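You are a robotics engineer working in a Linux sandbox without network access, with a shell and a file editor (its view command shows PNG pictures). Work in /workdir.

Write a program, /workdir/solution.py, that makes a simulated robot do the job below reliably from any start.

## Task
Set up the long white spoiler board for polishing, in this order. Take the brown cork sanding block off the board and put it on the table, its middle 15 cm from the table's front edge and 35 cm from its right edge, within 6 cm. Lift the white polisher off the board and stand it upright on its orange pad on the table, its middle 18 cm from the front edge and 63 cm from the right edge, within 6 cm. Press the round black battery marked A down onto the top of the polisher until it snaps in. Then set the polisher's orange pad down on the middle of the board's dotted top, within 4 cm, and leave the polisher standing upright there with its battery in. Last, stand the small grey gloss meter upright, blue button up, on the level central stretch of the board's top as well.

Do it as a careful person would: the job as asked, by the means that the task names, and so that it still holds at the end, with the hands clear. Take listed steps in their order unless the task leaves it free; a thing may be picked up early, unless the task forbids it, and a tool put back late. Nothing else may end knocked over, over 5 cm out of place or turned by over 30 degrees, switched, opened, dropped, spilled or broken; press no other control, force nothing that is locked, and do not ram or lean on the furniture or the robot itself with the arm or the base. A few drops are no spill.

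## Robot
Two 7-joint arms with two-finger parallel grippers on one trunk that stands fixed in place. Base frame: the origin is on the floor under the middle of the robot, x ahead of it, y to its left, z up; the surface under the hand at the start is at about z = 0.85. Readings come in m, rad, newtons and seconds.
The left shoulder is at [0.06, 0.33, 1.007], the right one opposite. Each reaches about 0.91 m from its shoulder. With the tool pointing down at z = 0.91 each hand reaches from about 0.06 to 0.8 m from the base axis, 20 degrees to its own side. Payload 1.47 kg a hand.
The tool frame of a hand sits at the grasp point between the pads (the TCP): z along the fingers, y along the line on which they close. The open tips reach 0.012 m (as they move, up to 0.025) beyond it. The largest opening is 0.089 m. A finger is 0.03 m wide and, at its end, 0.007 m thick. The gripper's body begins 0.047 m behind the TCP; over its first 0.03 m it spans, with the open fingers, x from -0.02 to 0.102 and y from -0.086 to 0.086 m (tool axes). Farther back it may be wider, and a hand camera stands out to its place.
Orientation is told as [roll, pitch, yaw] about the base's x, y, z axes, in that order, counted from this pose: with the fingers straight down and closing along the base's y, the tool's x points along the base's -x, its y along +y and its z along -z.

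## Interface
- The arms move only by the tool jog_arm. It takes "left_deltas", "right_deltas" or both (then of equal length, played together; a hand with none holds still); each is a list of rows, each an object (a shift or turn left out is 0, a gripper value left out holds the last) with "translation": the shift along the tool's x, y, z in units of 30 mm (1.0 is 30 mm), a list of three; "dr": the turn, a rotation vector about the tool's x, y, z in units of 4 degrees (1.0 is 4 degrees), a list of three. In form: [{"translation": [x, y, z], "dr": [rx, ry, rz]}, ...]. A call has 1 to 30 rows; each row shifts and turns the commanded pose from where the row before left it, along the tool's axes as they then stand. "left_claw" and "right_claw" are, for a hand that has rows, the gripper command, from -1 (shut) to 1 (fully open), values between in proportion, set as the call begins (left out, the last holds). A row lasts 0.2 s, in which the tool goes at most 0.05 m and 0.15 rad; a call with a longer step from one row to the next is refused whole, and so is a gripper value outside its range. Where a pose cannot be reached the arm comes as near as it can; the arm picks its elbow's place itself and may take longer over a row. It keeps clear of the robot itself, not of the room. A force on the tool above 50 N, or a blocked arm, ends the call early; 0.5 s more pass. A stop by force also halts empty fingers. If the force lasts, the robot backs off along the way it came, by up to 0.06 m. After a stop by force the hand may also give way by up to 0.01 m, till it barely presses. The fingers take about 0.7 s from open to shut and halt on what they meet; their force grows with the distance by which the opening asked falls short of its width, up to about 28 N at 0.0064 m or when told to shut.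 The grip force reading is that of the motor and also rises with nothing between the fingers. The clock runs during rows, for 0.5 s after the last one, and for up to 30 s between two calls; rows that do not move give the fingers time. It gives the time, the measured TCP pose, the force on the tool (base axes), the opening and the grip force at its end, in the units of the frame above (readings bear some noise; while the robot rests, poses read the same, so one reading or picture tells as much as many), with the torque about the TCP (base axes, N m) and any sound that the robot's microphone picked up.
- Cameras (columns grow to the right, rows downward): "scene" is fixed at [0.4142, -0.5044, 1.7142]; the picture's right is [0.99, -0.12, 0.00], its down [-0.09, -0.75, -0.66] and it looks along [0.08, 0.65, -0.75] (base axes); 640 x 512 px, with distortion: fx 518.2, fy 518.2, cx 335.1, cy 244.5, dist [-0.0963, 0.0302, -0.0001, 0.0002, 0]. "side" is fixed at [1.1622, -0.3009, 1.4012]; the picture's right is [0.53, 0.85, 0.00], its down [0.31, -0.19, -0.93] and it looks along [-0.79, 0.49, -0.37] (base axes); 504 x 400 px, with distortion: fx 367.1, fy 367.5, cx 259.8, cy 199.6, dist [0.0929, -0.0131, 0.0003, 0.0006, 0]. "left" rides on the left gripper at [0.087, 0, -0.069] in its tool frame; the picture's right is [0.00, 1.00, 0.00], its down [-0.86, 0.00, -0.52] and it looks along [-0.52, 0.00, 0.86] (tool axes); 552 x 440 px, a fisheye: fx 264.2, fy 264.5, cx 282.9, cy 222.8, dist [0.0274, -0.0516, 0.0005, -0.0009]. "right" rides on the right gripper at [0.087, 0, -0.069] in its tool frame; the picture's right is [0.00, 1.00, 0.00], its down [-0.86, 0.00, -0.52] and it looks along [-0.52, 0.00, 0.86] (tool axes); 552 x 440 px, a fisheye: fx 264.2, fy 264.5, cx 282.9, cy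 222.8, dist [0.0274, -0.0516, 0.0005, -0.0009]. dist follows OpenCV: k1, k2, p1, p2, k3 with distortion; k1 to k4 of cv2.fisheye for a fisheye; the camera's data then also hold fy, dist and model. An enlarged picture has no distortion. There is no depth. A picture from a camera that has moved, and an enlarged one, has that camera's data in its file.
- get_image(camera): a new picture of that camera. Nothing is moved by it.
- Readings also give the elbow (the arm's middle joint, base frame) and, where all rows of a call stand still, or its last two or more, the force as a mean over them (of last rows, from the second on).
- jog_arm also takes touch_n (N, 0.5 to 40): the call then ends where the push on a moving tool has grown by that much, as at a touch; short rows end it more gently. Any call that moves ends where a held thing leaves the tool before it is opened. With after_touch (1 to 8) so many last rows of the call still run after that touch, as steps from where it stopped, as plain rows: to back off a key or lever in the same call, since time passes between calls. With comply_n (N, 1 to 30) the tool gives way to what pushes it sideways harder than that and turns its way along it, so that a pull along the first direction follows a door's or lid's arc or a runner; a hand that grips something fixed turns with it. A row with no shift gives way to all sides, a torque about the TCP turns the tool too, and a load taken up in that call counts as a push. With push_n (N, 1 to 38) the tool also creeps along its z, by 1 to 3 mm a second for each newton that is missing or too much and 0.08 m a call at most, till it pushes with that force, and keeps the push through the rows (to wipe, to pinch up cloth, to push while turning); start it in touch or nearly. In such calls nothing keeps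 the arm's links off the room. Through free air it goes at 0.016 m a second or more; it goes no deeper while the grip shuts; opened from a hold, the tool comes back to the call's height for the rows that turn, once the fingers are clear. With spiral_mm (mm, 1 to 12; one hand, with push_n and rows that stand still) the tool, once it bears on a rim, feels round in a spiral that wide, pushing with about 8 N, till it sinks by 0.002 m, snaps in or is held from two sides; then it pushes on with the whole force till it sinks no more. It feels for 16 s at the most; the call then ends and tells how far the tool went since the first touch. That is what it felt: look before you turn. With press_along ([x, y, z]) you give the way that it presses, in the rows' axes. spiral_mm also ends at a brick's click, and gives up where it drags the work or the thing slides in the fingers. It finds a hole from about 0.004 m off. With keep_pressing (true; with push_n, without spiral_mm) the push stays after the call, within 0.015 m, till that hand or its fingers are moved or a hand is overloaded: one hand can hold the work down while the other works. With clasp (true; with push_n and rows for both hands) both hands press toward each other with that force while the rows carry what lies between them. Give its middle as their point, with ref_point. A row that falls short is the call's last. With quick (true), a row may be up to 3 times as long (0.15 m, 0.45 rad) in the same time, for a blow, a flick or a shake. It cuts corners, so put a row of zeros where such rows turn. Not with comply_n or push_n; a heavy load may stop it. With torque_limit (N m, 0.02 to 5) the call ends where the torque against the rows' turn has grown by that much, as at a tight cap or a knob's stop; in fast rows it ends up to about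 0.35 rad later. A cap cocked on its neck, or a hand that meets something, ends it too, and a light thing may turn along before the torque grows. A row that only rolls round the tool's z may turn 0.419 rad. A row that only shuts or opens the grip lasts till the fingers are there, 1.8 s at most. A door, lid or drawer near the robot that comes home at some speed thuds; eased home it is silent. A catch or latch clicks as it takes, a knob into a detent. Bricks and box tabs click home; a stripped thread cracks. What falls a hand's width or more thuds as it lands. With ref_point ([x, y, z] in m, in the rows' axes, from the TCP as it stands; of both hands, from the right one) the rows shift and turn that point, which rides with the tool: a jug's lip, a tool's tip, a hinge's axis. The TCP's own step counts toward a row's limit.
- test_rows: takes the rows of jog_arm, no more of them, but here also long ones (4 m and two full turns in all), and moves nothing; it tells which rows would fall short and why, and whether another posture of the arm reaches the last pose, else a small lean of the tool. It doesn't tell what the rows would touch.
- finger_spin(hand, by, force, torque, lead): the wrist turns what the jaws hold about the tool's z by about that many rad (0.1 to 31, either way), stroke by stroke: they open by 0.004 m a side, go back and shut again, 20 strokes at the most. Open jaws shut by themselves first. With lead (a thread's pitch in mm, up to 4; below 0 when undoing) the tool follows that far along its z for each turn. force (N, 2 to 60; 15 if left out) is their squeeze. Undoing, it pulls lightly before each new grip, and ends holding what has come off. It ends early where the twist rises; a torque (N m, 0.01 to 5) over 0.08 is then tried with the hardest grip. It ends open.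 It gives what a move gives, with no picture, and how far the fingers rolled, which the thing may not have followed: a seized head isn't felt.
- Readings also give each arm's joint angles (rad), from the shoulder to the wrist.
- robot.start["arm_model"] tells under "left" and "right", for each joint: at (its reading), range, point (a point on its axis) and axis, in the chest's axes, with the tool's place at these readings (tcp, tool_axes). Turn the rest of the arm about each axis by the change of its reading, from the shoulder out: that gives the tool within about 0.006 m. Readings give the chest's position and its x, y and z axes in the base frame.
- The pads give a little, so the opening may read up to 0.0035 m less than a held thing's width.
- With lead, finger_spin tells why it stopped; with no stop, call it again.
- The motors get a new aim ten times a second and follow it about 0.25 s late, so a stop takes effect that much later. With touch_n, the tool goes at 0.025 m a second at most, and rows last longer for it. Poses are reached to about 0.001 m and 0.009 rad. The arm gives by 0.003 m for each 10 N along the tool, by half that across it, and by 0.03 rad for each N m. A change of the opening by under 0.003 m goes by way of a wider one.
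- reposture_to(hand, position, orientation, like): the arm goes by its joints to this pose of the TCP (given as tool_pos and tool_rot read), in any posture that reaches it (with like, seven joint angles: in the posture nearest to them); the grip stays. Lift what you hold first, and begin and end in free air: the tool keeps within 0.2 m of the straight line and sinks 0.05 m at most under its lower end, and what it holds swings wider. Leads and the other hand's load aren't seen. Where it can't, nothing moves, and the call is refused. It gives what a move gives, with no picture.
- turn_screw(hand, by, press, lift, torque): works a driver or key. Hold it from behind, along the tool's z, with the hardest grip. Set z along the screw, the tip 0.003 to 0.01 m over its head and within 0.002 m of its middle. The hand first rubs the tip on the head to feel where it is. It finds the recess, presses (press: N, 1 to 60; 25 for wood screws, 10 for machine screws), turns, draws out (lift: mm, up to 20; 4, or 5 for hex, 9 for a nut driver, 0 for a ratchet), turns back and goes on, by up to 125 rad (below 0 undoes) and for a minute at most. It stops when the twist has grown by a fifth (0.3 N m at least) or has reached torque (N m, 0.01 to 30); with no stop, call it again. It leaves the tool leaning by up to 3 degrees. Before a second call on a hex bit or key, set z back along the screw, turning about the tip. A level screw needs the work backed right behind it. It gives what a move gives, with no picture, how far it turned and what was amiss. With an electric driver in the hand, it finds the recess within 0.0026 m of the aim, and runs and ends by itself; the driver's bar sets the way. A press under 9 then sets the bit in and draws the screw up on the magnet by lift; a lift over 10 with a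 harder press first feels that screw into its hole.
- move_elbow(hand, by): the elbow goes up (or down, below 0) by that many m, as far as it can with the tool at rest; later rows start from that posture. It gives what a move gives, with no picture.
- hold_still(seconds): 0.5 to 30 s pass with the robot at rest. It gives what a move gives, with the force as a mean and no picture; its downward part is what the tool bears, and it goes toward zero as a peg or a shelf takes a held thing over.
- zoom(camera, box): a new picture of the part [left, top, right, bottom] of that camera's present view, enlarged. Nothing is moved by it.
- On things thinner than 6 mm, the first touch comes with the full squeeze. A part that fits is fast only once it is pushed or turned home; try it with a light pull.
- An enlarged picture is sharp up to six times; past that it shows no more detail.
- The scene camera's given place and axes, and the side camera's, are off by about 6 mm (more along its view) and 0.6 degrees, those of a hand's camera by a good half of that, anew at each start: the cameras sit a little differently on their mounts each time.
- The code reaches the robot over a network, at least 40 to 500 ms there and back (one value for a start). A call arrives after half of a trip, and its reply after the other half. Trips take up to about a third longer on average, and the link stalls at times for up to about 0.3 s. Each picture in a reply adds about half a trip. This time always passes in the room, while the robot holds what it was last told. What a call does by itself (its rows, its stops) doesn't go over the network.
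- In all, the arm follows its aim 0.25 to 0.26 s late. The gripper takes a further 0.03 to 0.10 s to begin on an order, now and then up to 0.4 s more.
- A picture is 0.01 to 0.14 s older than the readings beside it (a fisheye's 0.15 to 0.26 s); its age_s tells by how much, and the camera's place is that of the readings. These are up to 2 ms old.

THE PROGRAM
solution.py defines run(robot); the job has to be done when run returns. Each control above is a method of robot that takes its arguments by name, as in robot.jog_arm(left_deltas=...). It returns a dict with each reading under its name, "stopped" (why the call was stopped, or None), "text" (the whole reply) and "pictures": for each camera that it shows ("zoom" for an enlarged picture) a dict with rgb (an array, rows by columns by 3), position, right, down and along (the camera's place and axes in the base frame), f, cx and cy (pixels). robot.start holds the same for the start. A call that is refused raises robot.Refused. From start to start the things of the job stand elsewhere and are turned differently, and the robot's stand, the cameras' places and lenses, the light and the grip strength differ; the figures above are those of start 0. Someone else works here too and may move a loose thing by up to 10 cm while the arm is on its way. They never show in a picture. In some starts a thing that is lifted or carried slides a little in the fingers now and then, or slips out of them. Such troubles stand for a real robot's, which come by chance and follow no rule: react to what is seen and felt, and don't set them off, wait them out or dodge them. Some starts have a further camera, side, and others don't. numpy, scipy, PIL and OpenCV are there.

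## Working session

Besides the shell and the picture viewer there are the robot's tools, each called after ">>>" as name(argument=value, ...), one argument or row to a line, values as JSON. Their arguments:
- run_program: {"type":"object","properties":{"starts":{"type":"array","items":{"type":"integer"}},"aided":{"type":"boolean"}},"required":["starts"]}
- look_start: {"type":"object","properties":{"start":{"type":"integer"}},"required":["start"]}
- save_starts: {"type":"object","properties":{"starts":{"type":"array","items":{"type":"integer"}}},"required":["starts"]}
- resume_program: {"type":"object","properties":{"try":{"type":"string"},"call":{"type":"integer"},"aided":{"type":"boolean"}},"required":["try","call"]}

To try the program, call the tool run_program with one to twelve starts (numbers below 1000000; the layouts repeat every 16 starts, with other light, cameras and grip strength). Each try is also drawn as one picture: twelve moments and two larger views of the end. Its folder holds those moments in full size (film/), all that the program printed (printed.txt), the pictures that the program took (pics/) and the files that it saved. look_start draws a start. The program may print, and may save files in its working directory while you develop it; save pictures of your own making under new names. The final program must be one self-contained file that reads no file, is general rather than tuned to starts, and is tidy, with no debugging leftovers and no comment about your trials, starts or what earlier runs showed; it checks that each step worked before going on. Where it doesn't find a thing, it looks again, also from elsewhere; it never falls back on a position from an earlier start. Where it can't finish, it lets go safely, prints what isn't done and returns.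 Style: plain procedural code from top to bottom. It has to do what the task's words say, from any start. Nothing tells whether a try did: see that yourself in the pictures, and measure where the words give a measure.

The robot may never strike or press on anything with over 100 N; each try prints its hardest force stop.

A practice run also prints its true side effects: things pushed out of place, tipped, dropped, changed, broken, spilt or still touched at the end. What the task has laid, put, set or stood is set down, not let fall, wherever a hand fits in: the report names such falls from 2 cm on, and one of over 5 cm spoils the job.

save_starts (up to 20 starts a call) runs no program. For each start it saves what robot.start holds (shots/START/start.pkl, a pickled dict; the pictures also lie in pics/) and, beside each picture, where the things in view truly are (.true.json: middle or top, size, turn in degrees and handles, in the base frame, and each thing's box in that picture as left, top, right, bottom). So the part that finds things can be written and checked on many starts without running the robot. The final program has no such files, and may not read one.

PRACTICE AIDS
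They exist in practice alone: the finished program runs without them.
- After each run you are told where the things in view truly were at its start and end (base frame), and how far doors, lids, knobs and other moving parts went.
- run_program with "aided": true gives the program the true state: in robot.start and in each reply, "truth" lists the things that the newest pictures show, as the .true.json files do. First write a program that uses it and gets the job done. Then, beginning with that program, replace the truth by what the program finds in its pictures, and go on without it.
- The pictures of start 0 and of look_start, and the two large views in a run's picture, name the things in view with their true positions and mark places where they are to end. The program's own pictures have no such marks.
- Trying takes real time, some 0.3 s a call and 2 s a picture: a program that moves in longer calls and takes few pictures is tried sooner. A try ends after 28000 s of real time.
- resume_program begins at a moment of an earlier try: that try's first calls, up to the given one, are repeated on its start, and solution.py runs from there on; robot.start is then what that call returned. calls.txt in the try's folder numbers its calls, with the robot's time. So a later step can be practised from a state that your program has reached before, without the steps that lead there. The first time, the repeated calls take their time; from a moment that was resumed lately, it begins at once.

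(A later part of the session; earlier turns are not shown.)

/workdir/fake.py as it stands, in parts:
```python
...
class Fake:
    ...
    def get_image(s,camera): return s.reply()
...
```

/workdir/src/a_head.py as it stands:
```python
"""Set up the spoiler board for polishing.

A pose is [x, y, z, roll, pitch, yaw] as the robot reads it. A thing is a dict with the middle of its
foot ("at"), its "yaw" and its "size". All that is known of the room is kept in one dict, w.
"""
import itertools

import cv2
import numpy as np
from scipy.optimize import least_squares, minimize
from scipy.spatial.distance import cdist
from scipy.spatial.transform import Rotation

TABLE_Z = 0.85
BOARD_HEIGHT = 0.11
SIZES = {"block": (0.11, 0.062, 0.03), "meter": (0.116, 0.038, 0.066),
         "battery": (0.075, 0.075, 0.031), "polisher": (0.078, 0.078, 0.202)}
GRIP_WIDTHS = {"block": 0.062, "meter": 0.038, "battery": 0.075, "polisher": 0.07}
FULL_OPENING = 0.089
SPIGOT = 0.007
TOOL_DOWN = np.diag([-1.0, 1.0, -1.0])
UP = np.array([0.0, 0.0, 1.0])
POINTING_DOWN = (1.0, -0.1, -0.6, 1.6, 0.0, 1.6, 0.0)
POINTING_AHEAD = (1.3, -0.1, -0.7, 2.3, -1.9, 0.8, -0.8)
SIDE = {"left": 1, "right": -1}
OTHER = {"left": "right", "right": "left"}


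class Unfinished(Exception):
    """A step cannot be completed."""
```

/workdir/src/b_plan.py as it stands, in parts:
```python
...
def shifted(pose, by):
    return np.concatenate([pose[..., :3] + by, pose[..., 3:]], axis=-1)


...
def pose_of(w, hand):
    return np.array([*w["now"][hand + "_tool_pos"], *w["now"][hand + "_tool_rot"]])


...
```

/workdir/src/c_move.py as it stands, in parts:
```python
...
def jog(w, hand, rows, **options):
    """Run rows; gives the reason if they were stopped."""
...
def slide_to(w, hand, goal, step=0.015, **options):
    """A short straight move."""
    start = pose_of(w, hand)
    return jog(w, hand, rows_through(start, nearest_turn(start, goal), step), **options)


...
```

```bash
cd /workdir && cat src/c_move.py src/d_truth.py src/e_job.py
```

```text
# ---------------------------------------------------------------- moving

def rows_through(start, waypoints, step):
    """Rows for jog_arm that lead through the waypoints, setting out and arriving gently."""
    poses = np.vstack([start, waypoints])
    legs = np.diff(poses, axis=0)
    effort = np.maximum(np.linalg.norm(legs[:, :3], axis=1) / step,
                        np.abs(legs[:, 3:]).sum(axis=1) / min(0.13, 4 * step + 0.01))
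    marks = np.r_[0, np.cumsum(effort + 1e-9)]
    speeds = np.ones(int(marks[-1]) + 1)
    if step > 0.006:
        speeds = np.r_[0.3, 0.7, speeds[2:], 0.7, 0.3] if len(speeds) > 2 else np.r_[speeds, 1.0]
    stations = np.r_[0, np.cumsum(speeds)] / speeds.sum() * marks[-1]
    path = np.stack([np.interp(stations, marks, column) for column in poses.T], axis=1)
    turns = axes_of(path)
    return [{"translation": (turn.T @ shift / 0.03).tolist(),
             "dr": (Rotation.from_matrix(turn.T @ after).as_rotvec(degrees=True) / 4).tolist()}
            for turn, after, shift in zip(turns, turns[1:], np.diff(path[:, :3], axis=0))]


def jog(w, hand, rows, **options):
    """Run rows; gives the reason if they were stopped."""
    for first in range(0, len(rows), 30):
        w["now"] = w["robot"].jog_arm(**{hand + "_deltas": rows[first:first + 30]}, **options)
        if w["now"]["stopped"]:
            return w["now"]["stopped"]
    return None


def slide_to(w, hand, goal, step=0.015, **options):
    """A short straight move."""
    start = pose_of(w, hand)
    return jog(w, hand, rows_through(start, nearest_turn(start, goal), step), **options)


def settle_at(w, hand, goal):
    """Take out what a move has left of the way to the goal."""
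    for _ in range(2):
        if np.linalg.norm(pose_of(w, hand)[:3] - goal[:3]) > 0.0008:
            slide_to(w, hand, goal)


def set_opening(w, hand, opening):
    jog(w, hand, [{}, {}], **{hand + "_claw": float(np.clip(2 * opening / FULL_OPENING - 1, -1, 1))})
    jog(w, hand, [{}, {}, {}])


def opening_of(w, hand):
    return w["now"][hand + "_grip_width"]


def travel(w, hand, goal, posture, load=None):
    """Go to the goal through free air; tells whether the hand got there."""
    balls = hand_balls(opening_of(w, hand))
    if load is not None:
        balls = np.vstack([balls, load])
    route = plan_route(w, hand, pose_of(w, hand), joints_of(w, hand), goal, posture, balls, load is not None)
    if route is None:
        return False
    stopped = jog(w, hand, rows_through(pose_of(w, hand), route, 0.04 if load is None else 0.022))
    if np.abs(joints_of(w, hand) - posture)[3:].max() > 0.6 or np.abs(joints_of(w, hand)).max() > 2.9: print("ASTRAY", joints_of(w, hand), posture.round(2))
    return not stopped and np.linalg.norm(pose_of(w, hand)[:3] - goal[:3]) < 0.012


def travel_to_any(w, hand, poses, costs, least_gap=0.02):
    """Bring the empty hand to the cheapest of these poses that it can get to."""
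    ranked = rank_poses(w, hand, POINTING_DOWN, poses, costs, lambda p: [p, p],
                        hand_balls(opening_of(w, hand)), least_gap=least_gap)
    return any(travel(w, hand, pose, posture) for _, pose, posture in ranked[:5])


def park(w, hand):
    """Bring an empty hand out of the way, in front of its shoulder."""
    poses = [[0.3, SIDE[hand] * 0.42, 1.25, 0, 0, SIDE[hand] * yaw] for yaw in (1.0, 2.0, 3.0, 4.0)]
    if np.linalg.norm(pose_of(w, hand)[:3] - poses[0][:3]) > 0.03 and not travel_to_any(w, hand, poses, np.zeros(4)):
        raise Unfinished("the " + hand + " arm finds no way back")


NAMES = {"block": "sanding block", "meter": "gloss meter", "battery": "battery pack", "polisher": "rotary polisher"}
def from_truth(w, truth, names):
    T = {t["name"]: t for t in truth}
    for n in names:
        if NAMES[n] in T:
            t = T[NAMES[n]]
            at = np.array([*t["centre"][:2], t["foot_top_z"][0]]); yaw = np.radians(t["yaw"])
            if n == "polisher":
                at += yawed(yaw) @ np.array([0.0078, 0.0006, -0.031]); yaw = wrap(yaw + np.radians(109))
            old = w["things"].get(n)
            if old is None or np.linalg.norm(old["at"] - at) > 0.003: print("truth", n, at.round(4), t["yaw"], t["tilt"])
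            w["things"][n] = {"at": at, "yaw": yaw, "size": old["size"] if old else SIZES[n]}
def survey(w):
    T = {t["name"]: t for t in w["now"]["truth"]}
    b = np.array(T["spoiler top"]["top"])
    w["board"] = {"at": b, "yaw": 0.0}
    w["table"] = {"at": b - [0.445, 0.74, 0.11], "yaw": 0.0}
    from_truth(w, w["now"]["truth"], NAMES)
    if "battery" not in w["things"]: w["things"]["battery"] = {"at": b + [-0.285, 0.08, -0.11], "yaw": 0.0, "size": SIZES["battery"]}
def find(w, name):
    pass
def look_closely(w, hand, name):
    w["now"] = w["robot"].hold_still(seconds=0.5)
    from_truth(w, w["robot"].get_image(camera=hand)["truth"], [name])
    return w["things"][name]
def find(w, name):
    from_truth(w, w["robot"].get_image(camera="right" if name == "meter" else "left")["truth"], [name])
# ---------------------------------------------------------------- picking up and setting down

def grasps_for(name, thing):
    """Candidate grasp poses with their costs, and the opening to come with."""
    width, (x, y, z) = GRIP_WIDTHS[name], thing["at"]
    poses, costs = [], []
    if name == "polisher":
        for turn in np.radians(np.arange(-20, 21, 5)):
            yaw = thing["yaw"] + turn
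            poses.append([*(thing["at"] + UP * 0.118 - 0.002 * heading(yaw)), 0, np.radians(-75), yaw])
            costs.append(2 * abs(turn))
        return poses, costs, FULL_OPENING
    if name == "battery":
        for yaw in np.radians(np.arange(0, 360, 30)):
            poses.append([x, y, z + SPIGOT + 0.005 + tip_reach(width), 0, 0, yaw])
            costs.append(0)
        return poses, costs, FULL_OPENING
    tips = (0.006,) if name == "block" else (0.036, 0.05)
    for flip, pitch, roll, along, tip in itertools.product(
            (0, np.pi), np.radians([0, -15, 15, -30, 30, -42, 42]), np.radians([0, -10, 10]), (0, -0.02, 0.02, -0.038, 0.038), tips):
        yaw = thing["yaw"] + flip
        height = tip + tip_reach(width) * np.cos(pitch) + 0.015 * abs(np.sin(pitch)) + width / 2 * abs(np.sin(roll))
        place = thing["at"] + UP * height + (along + 0.01 * np.sin(pitch)) * heading(yaw)
        poses.append([*place, roll, pitch, yaw])
        costs.append(0.8 * abs(pitch) + 6 * abs(roll) + 40 * abs(along) + 60 * (tip - tips[0]))
    return poses, costs, FULL_OPENING if name == "block" else 0.052


def way_to_grasp(name):
    """The waypoints of a grasp: from in front of the thing, to the grasp, and up with it."""
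    if name == "polisher":
        return lambda p: [shifted(backed_off(p, 0.075), 0.01 * UP), p, shifted(p, 0.03 * UP)]
    return lambda p: [shifted(backed_off(p, 0.04), 0.035 * UP), backed_off(p, 0.03), p, shifted(p, 0.03 * UP)]


def way_to_release(name):
    """The waypoints of setting a thing down: from above, down, and away without it."""
    return lambda p: way_to_grasp(name)(p)[::-1]


def release_pose(thing, grasp, spot):
    """Where the hand must be for the gripped thing to stand at the spot. The thing lines up with the pads."""
    turn = spot["yaw"] - thing["yaw"]
    offset = yawed(turn) @ (grasp[:3] - thing["at"])
    return np.array([*(spot["at"] + offset), 0, grasp[4], grasp[5] + turn])


def rank_releases(w, hand, name, thing, grasp, joints, spots, opening):
    """Releases at those of the spots (each with its cost) that have room for the thing and the hand."""
    poses, costs = [], []
    others = [other for key, other in w["things"].items() if key != name]
    for spot in spots:
        points = outline_points({**thing, **spot})
        gap = min([gap_to_thing(other, points).min() for other in others] + [0.05])
        if gap > 0.012:
            poses.append(release_pose(thing, grasp, spot))
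            costs.append(spot["cost"] + 30 * (0.05 - gap))
    if not poses:
        return []
    return rank_poses(w, hand, joints, poses, costs, way_to_release(name), hand_balls(opening), (name,))


def plan_grasp(w, hand, name, spots):
    """The best grasp from which the thing can be carried to one of the spots, with the posture and the route to it."""
    thing = w["things"][name]
    poses, costs, opening = grasps_for(name, thing)
    start, joints = pose_of(w, hand), joints_of(w, hand)
    pairs, tried = [], set()
    for cost, grasp, posture in rank_poses(w, hand, POINTING_AHEAD if name == "polisher" else POINTING_DOWN, poses, costs, way_to_grasp(name), hand_balls(opening)):
        kind = (round(grasp[4], 2), round(grasp[5], 2))
        if kind in tried or sum(pair[0] < cost for pair in pairs) >= 3:
            continue
        tried.add(kind)
        way = np.stack(way_to_grasp(name)(grasp))
        lifted = simulate(w, hand, posture, way[None], None, steps=3)[0][0, -1]
        for more, release, last in rank_releases(w, hand, name, thing, grasp, lifted, spots, opening)[:1]:
            pairs.append((cost + more, grasp, way, posture, lifted, release, last))
    emptied = {**w, "things": {key: other for key, other in w["things"].items() if key != name}}
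    for cost, grasp, way, posture, lifted, release, last in sorted(pairs, key=lambda pair: pair[0])[:6]:
        balls = np.vstack([hand_balls(GRIP_WIDTHS[name]), load_balls(thing, grasp)])
        if plan_route(emptied, hand, way[-1], lifted, shifted(release, 0.03 * UP), last, balls, True) is None:
            print("no carry route", grasp.round(2), release.round(2))
            continue
        if plan_route(w, hand, start, joints, way[0], posture, hand_balls(opening)) is not None:
            print("plan", name, round(cost, 2), grasp.round(3))
            return grasp, posture, opening
        print("no route", grasp.round(2))
    print("plan", name, None)
    return None, None, opening


def is_holding(w, hand, name):
    return abs(opening_of(w, hand) - GRIP_WIDTHS[name]) < 0.009 and w["now"][hand + "_gripper_force"] > 5


def withdraw(w, hand, name, opening):
    """Open the fingers and draw them clear of the thing."""
    set_opening(w, hand, opening)
    for pose in way_to_release(name)(pose_of(w, hand))[2:]:
        slide_to(w, hand, pose, 0.012)


def pick_up(w, hand, name, spots):
    """Grip the thing and lift it. Gives the hold, or None where the thing got away; False if there is no grasp."""
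    seen = w["things"][name]
    grasp, posture, opening = plan_grasp(w, hand, name, spots)
    if grasp is None:
        return False
    set_opening(w, hand, opening)
    if not travel(w, hand, way_to_grasp(name)(grasp)[0], posture):
        print("no travel")
        return None
    thing = look_closely(w, hand, name)
    if thing is None or np.linalg.norm(thing["at"] - seen["at"]) > 0.012:
        return None
    turn = wrap(thing["yaw"] - seen["yaw"], np.pi)
    if abs(turn) > 0.15:
        return None
    roll, grasp = grasp[3], release_pose(seen, grasp, {"at": thing["at"], "yaw": seen["yaw"] + turn})
    grasp[3] = roll
    way = way_to_grasp(name)(grasp)
    settle_at(w, hand, way[0])
    for pose in way[1:-1]:
        if slide_to(w, hand, pose, 0.004, touch_n=6):
            print("touched", w["now"]["stopped"])
            slide_to(w, hand, way[0], 0.012)
            return None
    settle_at(w, hand, grasp)
    grasp = pose_of(w, hand)
    set_opening(w, hand, 0)
    print("grip", name, opening_of(w, hand), w["now"][hand + "_gripper_force"], w["now"][hand + "_contact_force"])
    if is_holding(w, hand, name):
        stopped = slide_to(w, hand, shifted(grasp, 0.03 * UP), 0.006)
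        jog(w, hand, [{}] * 3)
        print("lift", stopped, opening_of(w, hand), w["now"][hand + "_mean force"], w["now"][hand + "_wrist_torque"])
    if not is_holding(w, hand, name):
        print("NOT HELD", w["now"]["stopped"], w["now"].get("heard"))
        withdraw(w, hand, name, opening)
        return None
    del w["things"][name]
    return {"name": name, "thing": thing, "grasp": grasp, "opening": opening}


def carry(w, hand, hold, spots):
    """Bring the held thing over one of the spots. Gives the pose to release at, or None."""
    name = hold["name"]
    start = np.r_[hold["grasp"][:5], pose_of(w, hand)[5]]
    ranked = rank_releases(w, hand, name, hold["thing"], hold["grasp"], joints_of(w, hand), spots, hold["opening"])
    for _, release, posture in ranked[:6]:
        ok = travel(w, hand, shifted(release, 0.03 * UP), posture, load_balls(hold["thing"], hold["grasp"]))
        print("carry", ok, release.round(3), w["now"]["stopped"], opening_of(w, hand), joints_of(w, hand))
        tr = [t for t in w["robot"].get_image(camera=hand)["truth"] if t["name"] == NAMES[name]]
        if tr: print("   inhand", ((np.array(tr[0]["centre"]) - pose_of(w, hand)[:3]) @ axes_of(pose_of(w, hand))).round(4), "was", ((hold["thing"]["at"] + UP * SIZES[name][2] / 2 - hold["grasp"][:3]) @ axes_of(hold["grasp"])).round(4), tr[0]["tilt"], tr[0]["centre"])
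        if not is_holding(w, hand, name):
            return None
        if ok:
            return release
    return None


def set_down(w, hand, hold, release):
    """Lower the thing till it stands, let go and draw back."""
    name = hold["name"]
    touched = slide_to(w, hand, shifted(release, -0.012 * UP), 0.0015, touch_n=4)
    print("down", touched, (pose_of(w, hand) - release).round(4), w["now"][hand + "_contact_force"])
    turn = pose_of(w, hand)[5] - hold["grasp"][5]
    at = pose_of(w, hand)[:3] - yawed(turn) @ (hold["grasp"][:3] - hold["thing"]["at"])
    w["things"][name] = {**hold["thing"], "at": at, "yaw": hold["thing"]["yaw"] + turn}
    withdraw(w, hand, name, hold["opening"])


def move_thing(w, hand, name, spots):
    for _ in range(4):
        find(w, name)
        hold = pick_up(w, hand, name, spots)
        if hold:
            release = carry(w, hand, hold, spots)
            if release is None:
                print("LOST", w["now"]["stopped"], w["now"].get("heard"), pose_of(w, hand))
                w["robot"].hold_still(seconds=1)
                print([t for t in w["robot"].get_image(camera="scene")["truth"] if t["name"] == NAMES[name]])
                raise Unfinished("carry")
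            set_down(w, hand, hold, release)
            find(w, name)
            return True
        if hold is False:
            return False
    raise Unfinished("pick")


def spots_round(frame, middle, radius, yaws):
    """Spots within a radius of a middle that is given in the table's or the board's frame."""
    offsets = [np.zeros(3)] + [r * heading(a) for r in (radius / 2, radius) for a in np.arange(8) * np.pi / 4]
    return [{"at": frame["at"] + yawed(frame["yaw"]) @ (np.array([*middle, 0]) + offset), "yaw": frame["yaw"] + yaw,
             "cost": 40 * np.linalg.norm(offset)} for offset in offsets for yaw in np.radians(yaws)]


def run(robot):
    try: job(robot)
    except Unfinished as e: print('UNFINISHED', e)

def job(robot):
    w = {"robot": robot, "now": robot.start, "arms": robot.start["arm_model"], "things": {}}
    survey(w)
    park(w, "right")
    move_thing(w, "left", "block", spots_round(w["table"], (0.15, 0.35), 0.035, range(0, 360, 45)))
    move_thing(w, "left", "polisher", spots_round(w["table"], (0.18, 0.63), 0.035, range(-60, 16, 15)))

    pol = w["things"]["polisher"]
    spots = [{"at": pol["at"] + UP * (0.202 - SPIGOT), "yaw": yaw, "cost": 0} for yaw in np.radians(range(0, 360, 30))]
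    find(w, "battery")
    del w["things"]["polisher"]
    w["things"]["polisher"] = {**pol, "size": (0.078, 0.078, 0.17)}
    for _ in range(3):
        hold = pick_up(w, "left", "battery", spots)
        if hold: break
    w["things"]["polisher"] = {**pol, "size": (0.078, 0.078, 0.18)}
    if not hold: raise Unfinished("battery pick")
    release = carry(w, "left", hold, spots)
    if release is None:
        print("LOST", w["now"]["stopped"], w["now"].get("heard"), pose_of(w, "left"))
        w["robot"].hold_still(seconds=1)
        print([t for t in w["robot"].get_image(camera="scene")["truth"] if t["name"] == NAMES["battery"]])
        raise Unfinished("battery carry")
    w["things"]["polisher"] = pol
    settle_at(w, "left", shifted(release, 0.015 * UP))
    robot.get_image(camera="left")
    t = slide_to(w, "left", shifted(release, -0.01 * UP), 0.001, touch_n=3)
    print("touch", t, (pose_of(w, "left") - release).round(4), w["now"]["stopped"], w["now"].get("heard"))
    jog(w, "left", [{}] * 10, push_n=30, spiral_mm=5)
    print("spiral", (pose_of(w, "left") - release).round(4), w["now"]["stopped"], w["now"].get("heard"))
    withdraw(w, "left", "battery", FULL_OPENING)
    print([t for t in robot.get_image(camera="left")["truth"] if "batt" in t["name"] or "rotary" in t["name"]])
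    pol["size"] = (0.078, 0.078, 0.226)

    move_thing(w, "left", "polisher", spots_round(w["board"], (0, 0), 0.01, range(-45, 31, 15)))
    park(w, "left")
    spots = [{"at": w["board"]["at"] + [x, y, 0], "yaw": np.radians(yaw + flip), "cost": 20 * abs(x) + 10 * abs(abs(y) - 0.17) + abs(90 - yaw) / 40}
             for x in (0, -0.012) for y in (-0.15, -0.17, -0.19) for yaw in (90, 70, 50) for flip in (0, 180)]
    if not move_thing(w, "right", "meter", spots):
        move_thing(w, "right", "meter", spots_round(w["table"], (0.25, 0.42), 0.1, range(0, 360, 45)))
        move_thing(w, "right", "meter", spots)
    park(w, "right")
```

```bash
cd /workdir && cat fake.py truth.py cam.py mont.py; ls runs shots
```

```text
"""Kinematic stand-in for the robot (no physics), for planning checks."""
import numpy as np, json, sys, time, importlib
from scipy.spatial.transform import Rotation as Rot
from truth import truth, start
import solution as S
class Fake:
    class Refused(Exception): pass
    def __init__(s,n):
        s.start=start(n); s.T=truth(n); s.start['truth']=list(s.T.values()); s.now=dict(s.start)
        s.w={'arms':s.start['arm_model'],'now':s.start}; s.held={}; s.calls=0; s.rows=0; s.minm=9
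        if 'battery pack' not in s.T:
            b=s.T['spoiler top']['top']; s.T['battery pack']={'name':'battery pack','centre':[b[0]-.285,b[1]+.08,.865],'yaw':-90,'tilt':0,'foot_top_z':[.85,.881]}
    def reply(s):
        r=dict(s.now); r['stopped']=None; r['text']=''; r['truth']=list(s.T.values())
        for h in('left','right'): r[h+'_mean force']=[0,0,0]
        return r
    def get_image(s,camera): return s.reply()
    def hold_still(s,seconds): return s.reply()
    def jog_arm(s,**k):
        s.calls+=1
        for h in('left','right'):
            if h+'_deltas' not in k: continue
            pose=np.r_[s.now[h+'_tool_pos'],s.now[h+'_tool_rot']]; p=pose[:3].copy(); R=S.axes_of(pose); q=np.array([s.now[h+'_joint angles']])
            p0,R0=p.copy(),R.copy()
            if h+'_claw' in k:
                o=(k[h+'_claw']+1)/2*0.089; s.now[h+'_gripper_force']=0; s.held.pop(h,None)
                if o<0.001:
                    n=min(S.NAMES,key=lambda n:np.linalg.norm(np.array(s.T[S.NAMES[n]]['centre'])-p)); o=S.GRIP_WIDTHS[n]; s.held[h]=S.NAMES[n]; s.now[h+'_gripper_force']=25
                s.now[h+'_grip_width']=o
            for row in k[h+'_deltas']:
                s.rows+=1
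                t=np.array(row.get('translation',[0,0,0]))*.03; r=np.radians(np.array(row.get('dr',[0,0,0]))*4)
                assert np.linalg.norm(t)<=.05 and np.linalg.norm(r)<=.15,(t,r)
                if 'touch_n' in k and h in s.held and min(abs(s.T[s.held[h]]['foot_top_z'][0]+p[2]-p0[2]-z) for z in(.85,.96,1.045))<0.001: break
                p=p+R@t; R=R@Rot.from_rotvec(r).as_matrix()
                for _ in range(4):
                    pl,tu,P,A=S.arm_chain(s.w,h,q); e=np.r_[p-pl[0],Rot.from_matrix(R@tu[0].T).as_rotvec()]
                    J=np.c_[np.cross(A[0],pl[0]-P[0]),A[0]]; q=q+J@np.linalg.solve(J.T@J+1e-4*np.eye(6),e)
                L=np.array(s.w['arms'][h]['range']); mm=np.minimum(q-L[:,0],L[:,1]-q).min(); s.minm=min(s.minm,mm)
                if mm<0.03: print('LIMIT',h,q.round(2),p.round(2))
            s.now[h+'_tool_pos']=list(p); s.now[h+'_tool_rot']=list(Rot.from_matrix(R@S.TOOL_DOWN).as_euler('xyz')); s.now[h+'_joint angles']=list(q[0].round(3))
            if h in s.held:
                t=s.T[s.held[h]]; c=p+R@R0.T@(np.array(t['centre'])-p0); dz=c[2]-t['centre'][2]
                t['centre']=list(c); t['foot_top_z']=[z+dz for z in t['foot_top_z']]; t['yaw']+=np.degrees(Rot.from_matrix(R@R0.T).as_euler('xyz')[2])
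        return s.reply()
if __name__=='__main__':
    np.set_printoptions(precision=3,suppress=True,linewidth=160)
    for n in map(int,sys.argv[1:]):
        f=Fake(n); t=time.time(); print('==== start',n)
        try: S.run(f)
        except S.Unfinished as e: print('UNFINISHED',e)
        print('calls',f.calls,'rows',f.rows,'cpu %.1f'%(time.time()-t),'min margin %.2f'%f.minm)
import json,glob,pickle
def truth(s):
    d={}
    for f in glob.glob(f'/workdir/shots/{s}/pics/*.true.json'):
        for t in json.load(open(f))['things']:
            d.setdefault(t['name'],t)
    return d
def start(s): return pickle.load(open(f'/workdir/shots/{s}/start.pkl','rb'))
import numpy as np, cv2, json
def load(path):
    p=json.load(open(path+'.json')); p['rgb']=cv2.imread(path+'.png')[:,:,::-1].copy()
    for k in ('position','right','down','along'): p[k]=np.array(p[k])
    return p
def project(p,X):
    X=np.asarray(X,float); d=X-p['position']
    x,y,z=d@p['right'],d@p['down'],d@p['along']
    if p.get('model')=='fisheye':
        r=np.hypot(x,y)+1e-12; th=np.arctan2(r,z); k=p['dist']
        td=th*(1+k[0]*th**2+k[1]*th**4+k[2]*th**6+k[3]*th**8)
        u,v=x/r*td,y/r*td
    else:
        u,v=x/z,y/z
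        if p.get('model')=='radial':
            k=p['dist']; r2=u*u+v*v; g=1+k[0]*r2+k[1]*r2**2+k[4]*r2**3
            u,v=u*g+2*k[2]*u*v+k[3]*(r2+2*u*u), v*g+k[2]*(r2+2*v*v)+2*k[3]*u*v
    return np.stack([p['cx']+p['f']*u,p['cy']+p.get('fy',p['f'])*v],-1)
def plane_img(p,o,a,b,na,nb,res):
    A,B=np.meshgrid(np.arange(na)*res,np.arange(nb)*res)
    X=np.array(o)+A[...,None]*np.array(a)+B[...,None]*np.array(b)
    uv=project(p,X).astype(np.float32)
    return cv2.remap(p['rgb'],uv[...,0],uv[...,1],cv2.INTER_CUBIC)
import sys,cv2,numpy as np
def mont(files,out,cols=3,h=440):
    ims=[cv2.imread(f) if isinstance(f,str) else f for f in files]
    ims=[cv2.resize(i,(int(i.shape[1]*h/i.shape[0]),h),interpolation=cv2.INTER_AREA if i.shape[0]>h else cv2.INTER_CUBIC) for i in ims]
    rows=[np.hstack(ims[i:i+cols]) for i in range(0,len(ims),cols)]
    W=max(r.shape[1] for r in rows)
    cv2.imwrite(out,np.vstack([cv2.copyMakeBorder(r,0,0,0,W-r.shape[1],0) for r in rows]))
if __name__=='__main__':
    mont(sys.argv[4:],sys.argv[1],int(sys.argv[2]),int(sys.argv[3]))
runs:
002_start0
003_start0
004_start6
005_start0
006_start1
006_start13
006_start2
006_start4
006_start6
006_start9

shots:
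0
1
10
11
12
13
14
15
16
17
18
19
2
3
4
5
6
7
8
9
```

```bash
cd /workdir && python3 mont.py m.png 4 400 shots/0/pics/*scene.png shots/0/pics/*left.png shots/0/pics/*right.png shots/0/pics/*side.png shots/2/pics/*scene.png shots/2/pics/*left.png shots/2/pics/*right.png shots/6/pics/*scene.png shots/6/pics/*left.png shots/6/pics/*right.png shots/9/pics/*left.png shots/9/pics/*right.png; ls shots/0/pics runs/006_start9/pics; cat runs/006_start9/printed.txt | cut -c1-220
```

```text
runs/006_start9/pics:
000_left.json
000_left.png
000_right.json
000_right.png
000_scene.json
000_scene.png
000_side.json
000_side.png
003_left.json
003_left.png
010_left.json
010_left.png
021_left.json
021_left.png
028_left.json
028_left.png
029_left.json
029_left.png
038_left.json
038_left.png
052_left.json
052_left.png
058_left.json
058_left.png
059_left.json
059_left.png
067_left.json
067_left.png
082_left.json
082_left.png
084_left.json
084_left.png
092_left.json
092_left.png
093_left.json
093_left.png
101_left.json
101_left.png
110_left.json
110_left.png
116_left.json
116_left.png
120_right.json
120_right.png
126_right.json
126_right.png
136_right.json
136_right.png
143_right.json
143_right.png

shots/0/pics:
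000_left.json
000_left.png
000_left.true.json
000_right.json
000_right.png
000_right.true.json
000_scene.json
000_scene.png
000_scene.true.json
000_side.json
000_side.png
000_side.true.json
truth block [0.72  0.184 0.96 ] 13.0 0
truth meter [ 0.6   -0.127  0.85 ] -66.0 0
truth polisher [0.7265 0.004  0.96  ] -121.0 0
plan block 0.74 [0.715 0.183 0.991 0.    0.524 3.368]
grip block 0.0623 28.2 [0.0, 0.9, -0.1]
lift None 0.0623 [0.01, -0.02, -0.26] [-0.02, 0.01, -0.02]
carry True [ 0.456 -0.197  0.881  0.     0.531 -3.925] None 0.0623 [ 0.271  0.534  0.74   1.833 -0.892  0.496  0.777]
   inhand [-0.0066 -0.      0.0203] was [-0.0039 -0.0006  0.0161] 2 [0.459, -0.201, 0.89]
down stopped in row 19 (left hand): the force on the tool changed by as much as was asked; the commanded pose now lies on the row's line, as far along as the tool got [-9.0000e-04 -8.0000e-04  6.6000e-03  0.0000e+00  0.0
truth block [ 0.459 -0.202  0.85 ] -45.0 0
plan polisher 1.92 [ 0.724  0.004  1.078  0.    -1.309  0.052]
grip polisher 0.071 27.9 [0.1, 0.2, 2.3]
lift None 0.071 [0.43, -0.02, -9.81] [-0.01, 0.03, -0.03]
carry True [ 0.487  0.079  0.968  0.    -1.314  0.284] None 0.0706 [ 0.157 -0.103  0.749  2.44  -1.614  1.068 -0.803]
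   inhand [0.0048 0.0059 0.0078] was [0.016  0.0004 0.0074] 1 [0.492, 0.087, 0.992]
down stopped in row 21 (left hand): the force on the tool changed by as much as was asked; the commanded pose now lies on the row's line, as far along as the tool got [ 0.0009  0.      0.0062 -0.012  -0.002   0.0136] [0.
truth polisher [0.4914 0.0793 0.849 ] -106.0 1
plan battery 1.63 [0.47  0.27  0.879 0.    0.    2.618]
grip battery 0.0745 28.1 [-0.3, -0.7, -0.3]
lift None 0.0745 [0.17, 0.12, -1.91] [0.05, 0.0, 0.02]
carry True [0.491 0.079 1.073 0.    0.003 2.615] None 0.0745 [ 0.122  0.079  0.433  1.569 -0.038  1.497  0.033]
   inhand [-0.0002 -0.0001  0.0137] was [ 0.0002 -0.0011  0.0138] 0 [0.49, 0.079, 1.089]
touch stopped in row 15 (left hand): the force on the tool changed by as much as was asked; the commanded pose now lies on the row's line, as far along as the tool got [ 0.0003 -0.0004  0.0039  0.002  -0.003  -0.004 ] st
spiral [ 0.0065 -0.0011 -0.0052  0.017   0.011   0.005 ] stopped in row 10 (left hand): it sank and bears again, or is held from two sides; the commanded pose is now the measured one None
[{'name': 'rotary polisher', 'centre': [0.495, 0.085, 0.966], 'size': [0.092, 0.077, 0.17], 'yaw': -108.0, 'tilt': 1, 'foot_top_z': [0.88, 1.053]}, {'name': 'battery pack', 'centre': [0.495, 0.08, 1.061], 'size': [0.075,
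plan polisher 1.73 [ 0.491  0.077  0.967  0.    -1.309  0.192]
grip polisher 0.0705 28.1 [0.3, 0.8, -0.2]
lift None 0.0705 [0.24, -0.11, -11.77] [-0.01, 0.07, 0.04]
carry True [ 0.753  0.19   1.078  0.    -1.309  0.17 ] None 0.0705 [ 0.147  0.258  0.113  1.745 -1.899  0.447 -1.122]
   inhand [-0.0012  0.0066  0.0061] was [ 0.0161 -0.0001  0.0068] 1 [0.758, 0.196, 1.107]
down stopped in row 27 (left hand): the force on the tool changed by as much as was asked; the commanded pose now lies on the row's line, as far along as the tool got [ 0.0011  0.0001 -0.0004 -0.019  -0.002   0.0135] [-0
truth polisher [0.7529 0.1875 0.959 ] -110.0 1
plan meter 3.42 [ 0.597 -0.121  0.914  0.     0.733 -4.294]
grip meter 0.0378 28.1 [0.9, 0.7, 0.4]
lift None 0.0378 [0.08, -0.36, -3.42] [0.0, 0.02, 0.01]
carry True [0.751 0.014 1.024 0.    0.73  4.02 ] None 0.0378 [-0.171  0.805  0.918  1.227 -0.429  0.675 -0.288]
   inhand [-0.016   0.0004  0.0281] was [-0.0157 -0.0008  0.0275] 0 [0.756, 0.019, 1.022]
down stopped in row 23 (right hand): the force on the tool changed by as much as was asked; the commanded pose now lies on the row's line, as far along as the tool got [-0.0000e+00 -8.0000e-04  8.0000e-04  5.0000e-03  1.
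```

View /workdir/m.png

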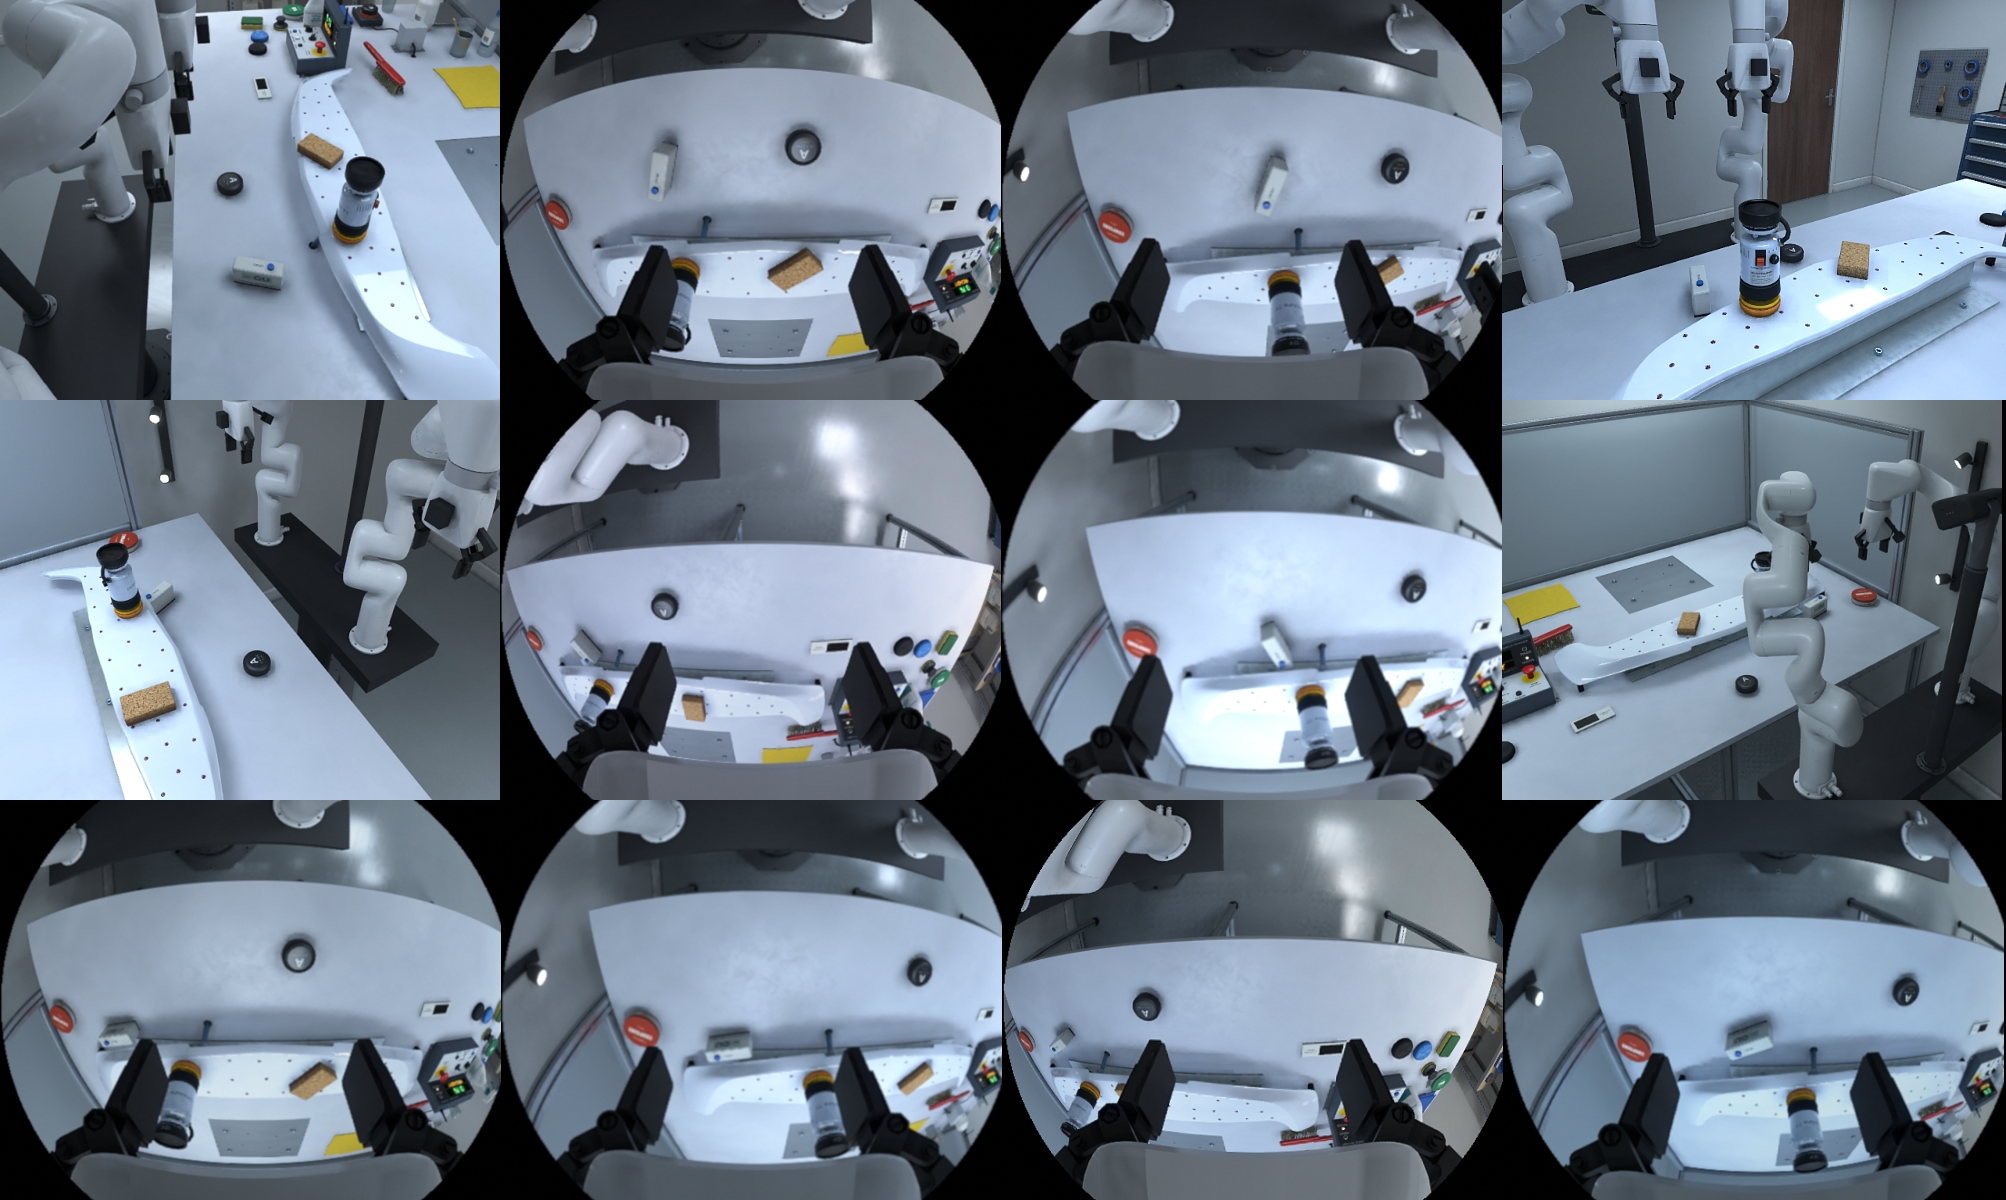

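```bash
cd /workdir && ls runs/006_start9 runs/006_start9/film; sed -n 55,70p runs/006_start9/calls.txt | cut -c1-330; echo; grep -n -i "spiral\|^touch" runs/00[56]_*/printed.txt | cut -c1-260; grep -h -i "snap\|heard\|click" runs/*/calls.txt | cut -c1-300 | head
```

```text
runs/006_start9:
calls.txt
film
film.png
pics
printed.txt
solution.py

runs/006_start9/film:
00_0s.png
01_21s.png
02_33s.png
03_56s.png
04_77s.png
05_91s.png
06_115s.png
07_131s.png
08_173s.png
09_209s.png
10_240s.png
11_278s.png
55 125.8 s jog_arm
56 126.8 s jog_arm
57 127.8 s jog_arm
58 129.5 s jog_arm
59 130.7 s jog_arm
60 132.5 s jog_arm
61 133.7 s jog_arm
62 139.2 s jog_arm
63 139.3 s get_image
64 140.4 s jog_arm
65 140.5 s get_image
66 144.2 s jog_arm
67 162.4 s jog_arm
68 164.0 s jog_arm
69 165.2 s jog_arm
70 166.8 s jog_arm

runs/005_start0/printed.txt:19:touch stopped in row 15 (left hand): the force on the tool changed by as much as was asked; the commanded pose now lies on the row's line, as far along as the tool got [-0.0004 -0.0002  0.0029  0.002  -0.002  -0.001 ] t: 138.9
runs/005_start0/printed.txt:40:spiral [ 0.0026 -0.0016 -0.0061  0.012   0.001  -0.01  ] t: 143.5
runs/006_start1/printed.txt:23:touch stopped in row 16 (left hand): the force on the tool changed by as much as was asked; the commanded pose now lies on the row's line, as far along as the tool got [ 0.0017 -0.0007  0.0027  0.     -0.005  -0.002 ] stopped in 
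runs/006_start1/printed.txt:24:spiral [ 0.0041  0.0004 -0.0057  0.018   0.014   0.005 ] stopped in row 10 (left hand): it sank and bears again, or is held from two sides; the commanded pose is now the measured one None
runs/006_start13/printed.txt:23:touch stopped in row 15 (left hand): the force on the tool changed by as much as was asked; the commanded pose now lies on the row's line, as far along as the tool got [ 0.0003 -0.0008  0.0026 -0.002  -0.003  -0.005 ] stopped in
runs/006_start13/printed.txt:24:spiral [ 0.0051 -0.0021  0.      0.003  -0.003   0.002 ] stopped in row 10 (left hand): it sank and bears again, or is held from two sides; the commanded pose is now the measured one snap
runs/006_start2/printed.txt:23:touch stopped in row 17 (left hand): the force on the tool changed by as much as was asked; the commanded pose now lies on the row's line, as far along as the tool got [ 0.0007 -0.0006  0.0026  0.004  -0.003  -0.    ] stopped in 
runs/006_start2/printed.txt:24:spiral [ 0.0059  0.0008 -0.0055  0.018   0.022   0.004 ] stopped in row 10 (left hand): it sank and bears again, or is held from two sides; the commanded pose is now the measured one snap
runs/006_start4/printed.txt:22:touch stopped in row 17 (left hand): the force on the tool changed by as much as was asked; the commanded pose now lies on the row's line, as far along as the tool got [ 0.0002  0.0004  0.0027  0.003   0.     -0.005 ] stopped in 
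runs/006_start4/printed.txt:23:spiral [ 0.0058 -0.0024 -0.0056  0.007   0.021   0.004 ] stopped in row 10 (left hand): it sank and bears again, or is held from two sides; the commanded pose is now the measured one None
runs/006_start6/printed.txt:22:touch stopped in row 16 (left hand): the force on the tool changed by as much as was asked; the commanded pose now lies on the row's line, as far along as the tool got [ 0.001  -0.0005  0.003   0.     -0.005   0.006 ] stopped in 
runs/006_start6/printed.txt:23:spiral [ 0.0022 -0.0031 -0.0054  0.      0.009   0.006 ] stopped in row 10 (left hand): it sank and bears again, or is held from two sides; the commanded pose is now the measured one None
runs/006_start9/printed.txt:23:touch stopped in row 15 (left hand): the force on the tool changed by as much as was asked; the commanded pose now lies on the row's line, as far along as the tool got [ 0.0003 -0.0004  0.0039  0.002  -0.003  -0.004 ] stopped in 
runs/006_start9/printed.txt:24:spiral [ 0.0065 -0.0011 -0.0052  0.017   0.011   0.005 ] stopped in row 10 (left hand): it sank and bears again, or is held from two sides; the commanded pose is now the measured one None
```

```bash
cd /workdir && mkdir -p exp && cp solution.py exp/aided_v1.py && cat src/a_head.py src/b_plan.py src/c_move.py > solution.py && cat >> solution.py <<'E'
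def run(robot):
    w = {"robot": robot, "now": robot.start, "things": {}}
    p0 = pose_of(w, "left")
    print(p0)
    def rep(tag):
        n = w["now"]
        tr = {t["name"][:4]: (t["centre"], t["tilt"]) for t in robot.get_image(camera="left")["truth"] if "batt" in t["name"] or "rotary" in t["name"]} if tag != "." else ""
        print(tag, (pose_of(w, "left") - p0).round(4)[:3], n["left_contact_force"], n["left_wrist_torque"], n["left_grip_width"], (n["stopped"] or "")[25:60], n.get("heard"), tr)
    slide_to(w, "left", shifted(p0, -0.025 * UP), 0.001, touch_n=3); rep("touch")
    for i in range(18):
        jog(w, "left", [{"translation": [0, 0, 0.001 / 0.03]}, {}]); rep("." if i % 4 else "s")
        if w["now"]["stopped"] or w["now"]["left_contact_force"][2] > 44: break
    rep("end")
    for i in range(12):
        jog(w, "left", [{"translation": [0, 0, -0.002 / 0.03]}, {}]); rep("." if i % 4 else "u")
E
```

```text
(no output)
```

>>> resume_program(
  try="006_start9",
  call=65,
  aided=true,
)

```text
start 9: the program ran to its end; ended at 174 s after 41 calls; force stops 0; side effects: pack a is still touched; picture: runs/007_start9/film.png
truly, at the start (base frame, m): sanding block middle [0.72, 0.184, 0.975], turned 13.0 degrees; front table strip top [0.44, 0.43, 0.85], turned -90.0 degrees; rotary polisher middle [0.73, 0.011, 1.077], turned -121.0 degrees; spoiler top top [0.755, 0.19, 0.96], turned -90.0 degrees; gloss meter middle [0.6, -0.127, 0.883], turned -66.0 degrees
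truly, at the end (base frame, m): sanding block middle [0.459, -0.201, 0.865], turned -45.0 degrees; front table strip top [0.44, 0.43, 0.85], turned -90.0 degrees; rotary polisher middle [0.492, 0.085, 0.973], turned -106.0 degrees; spoiler top top [0.755, 0.19, 0.96], turned -90.0 degrees; gloss meter middle [0.6, -0.127, 0.883], turned -66.0 degrees; battery pack middle [0.49, 0.078, 1.069], turned -91.0 degrees; speed dial middle [0.527, 0.092, 0.974], turned to 50.0 degrees (shut 0.0, open 100.0); polisher switch middle [0.529, 0.067, 0.974], slid to -0.0 (shut 0.0, open 0.01); yellow backing plate middle [0.49, 0.079, 0.882], turned to -0.3 degrees (shut 0.0, open 360.0); orange polishing pad middle [0.49, 0.079, 0.866], turned -75.0 degrees; read button middle [0.611, -0.153, 0.919], slid to -0.0 (shut 0.0, open 0.003)
truly, parts that move: yellow backing plate turns from 0 (shut) to 360 (open) degrees: 0 at the start, -0.5 to 0 on the way, -0.3 at the end; read button slides from 0 (shut) to 3 (open) mm: -0 at the start, -0 to -0 on the way, -0 at the end; polisher switch slides from 0 (shut) to 10 (open) mm: -0 at the start, -0 to -0 on the way, -0 at the end; speed dial turns from 0 (shut) to 100 (open) degrees: 50 at the start, 50 to 50 on the way, 50 at the end
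.0] 0.0747  None 
. [-0.0002 -0.0014 -0.012 ] [-0.4, 0.2, 4.0] [0.09, 0.04, 0.0] 0.0747  None 
. [-0.0001 -0.0015 -0.0124] [1.1, -0.4, 4.7] [0.08, -0.01, 0.02] 0.0747  None 
s [-0.0001 -0.0015 -0.0124] [0.5, 1.4, 5.0] [0.07, 0.0, -0.01] 0.0747  None {'rota': ([0.493, 0.086, 0.966], 1), 'batt': ([0.491, 0.077, 1.062], 0)}
. [ 0.0002 -0.0018 -0.0128] [-0.5, -0.2, 6.2] [0.07, 0.04, 0.0] 0.0747  None 
. [ 0.0005 -0.0018 -0.0135] [0.7, 1.1, 5.9] [0.08, -0.14, -0.03] 0.0747  snap 
. [ 0.0004 -0.0023 -0.0136] [0.6, 1.0, 8.9] [0.14, 0.02, -0.03] 0.0747  None 
s [ 0.0009 -0.0018 -0.0138] [0.3, 0.4, 9.3] [-0.02, 0.1, -0.03] 0.0747  None {'rota': ([0.493, 0.085, 0.965], 1), 'batt': ([0.492, 0.077, 1.061], 1)}
. [ 0.0009 -0.0021 -0.014 ] [0.4, 0.5, 11.1] [-0.03, 0.06, -0.01] 0.0747  None 
. [ 0.0009 -0.0024 -0.0141] [-0.8, -0.1, 12.1] [0.0, 0.09, 0.0] 0.0747  None 
. [ 0.0011 -0.0017 -0.0146] [-0.3, -0.9, 14.2] [-0.15, 0.11, 0.03] 0.0747  None 
s [ 0.0011 -0.0016 -0.0145] [-0.9, 1.0, 13.6] [-0.1, 0.09, -0.04] 0.0747  None {'rota': ([0.493, 0.085, 0.965], 0), 'batt': ([0.492, 0.077, 1.06], 0)}
. [ 0.0012 -0.0021 -0.0148] [0.0, 0.2, 15.1] [-0.03, 0.05, 0.04] 0.0747  None 
end [ 0.0012 -0.0021 -0.0148] [0.0, 0.2, 15.1] [-0.03, 0.05, 0.04] 0.0747  None {'rota': ([0.494, 0.084, 0.965], 1), 'batt': ([0.492, 0.076, 1.06], 1)}
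u [ 0.0012 -0.0015 -0.0146] [0.5, -0.1, 13.0] [-0.1, 0.07, 0.03] 0.0747  None {'rota': ([0.494, 0.085, 0.965], 0), 'batt': ([0.492, 0.077, 1.06], 0)}
. [ 0.0009 -0.0015 -0.0142] [0.2, -0.7, 11.6] [-0.06, 0.05, -0.02] 0.0747  None 
. [ 0.0008 -0.0019 -0.0138] [-0.4, -0.1, 8.5] [-0.05, -0.03, 0.0] 0.0747  None 
. [ 0.0003 -0.0016 -0.0135] [1.0, 0.2, 7.0] [-0.02, 0.01, -0.02] 0.0747  None 
u [-0.0001 -0.0011 -0.0132] [1.1, 0.6, 4.6] [-0.05, 0.04, -0.01] 0.0747  None {'rota': ([0.492, 0.085, 0.966], 0), 'batt': ([0.49, 0.077, 1.061], 0)}
. [-0.0003 -0.0006 -0.013 ] [0.2, -1.3, 1.4] [-0.12, -0.04, 0.04] 0.0747  None 
. [-0.0003 -0.0004 -0.0123] [0.4, 0.0, -2.9] [-0.09, -0.01, 0.0] 0.0747  None 
. [ 0.0001 -0.001  -0.0117] [0.3, 0.8, -6.4] [0.02, 0.08, -0.02] 0.0747  None 
u [-0.0002 -0.0005 -0.0112] [-0.2, 0.0, -10.2] [-0.06, 0.01, 0.0] 0.0747  None {'rota': ([0.492, 0.085, 0.968], 0), 'batt': ([0.49, 0.078, 1.063], 0)}
. [-0.0006 -0.0013 -0.0093] [0.3, -0.2, -11.4] [-0.01, 0.02, -0.03] 0.0747  None 
. [-0.0005 -0.001  -0.0074] [0.0, 0.6, -12.1] [0.0, 0.01, 0.01] 0.0747  None 
. [-0.0002 -0.0009 -0.0062] [-0.1, 0.4, -11.6] [-0.01, -0.02, 0.02] 0.0747  None
```

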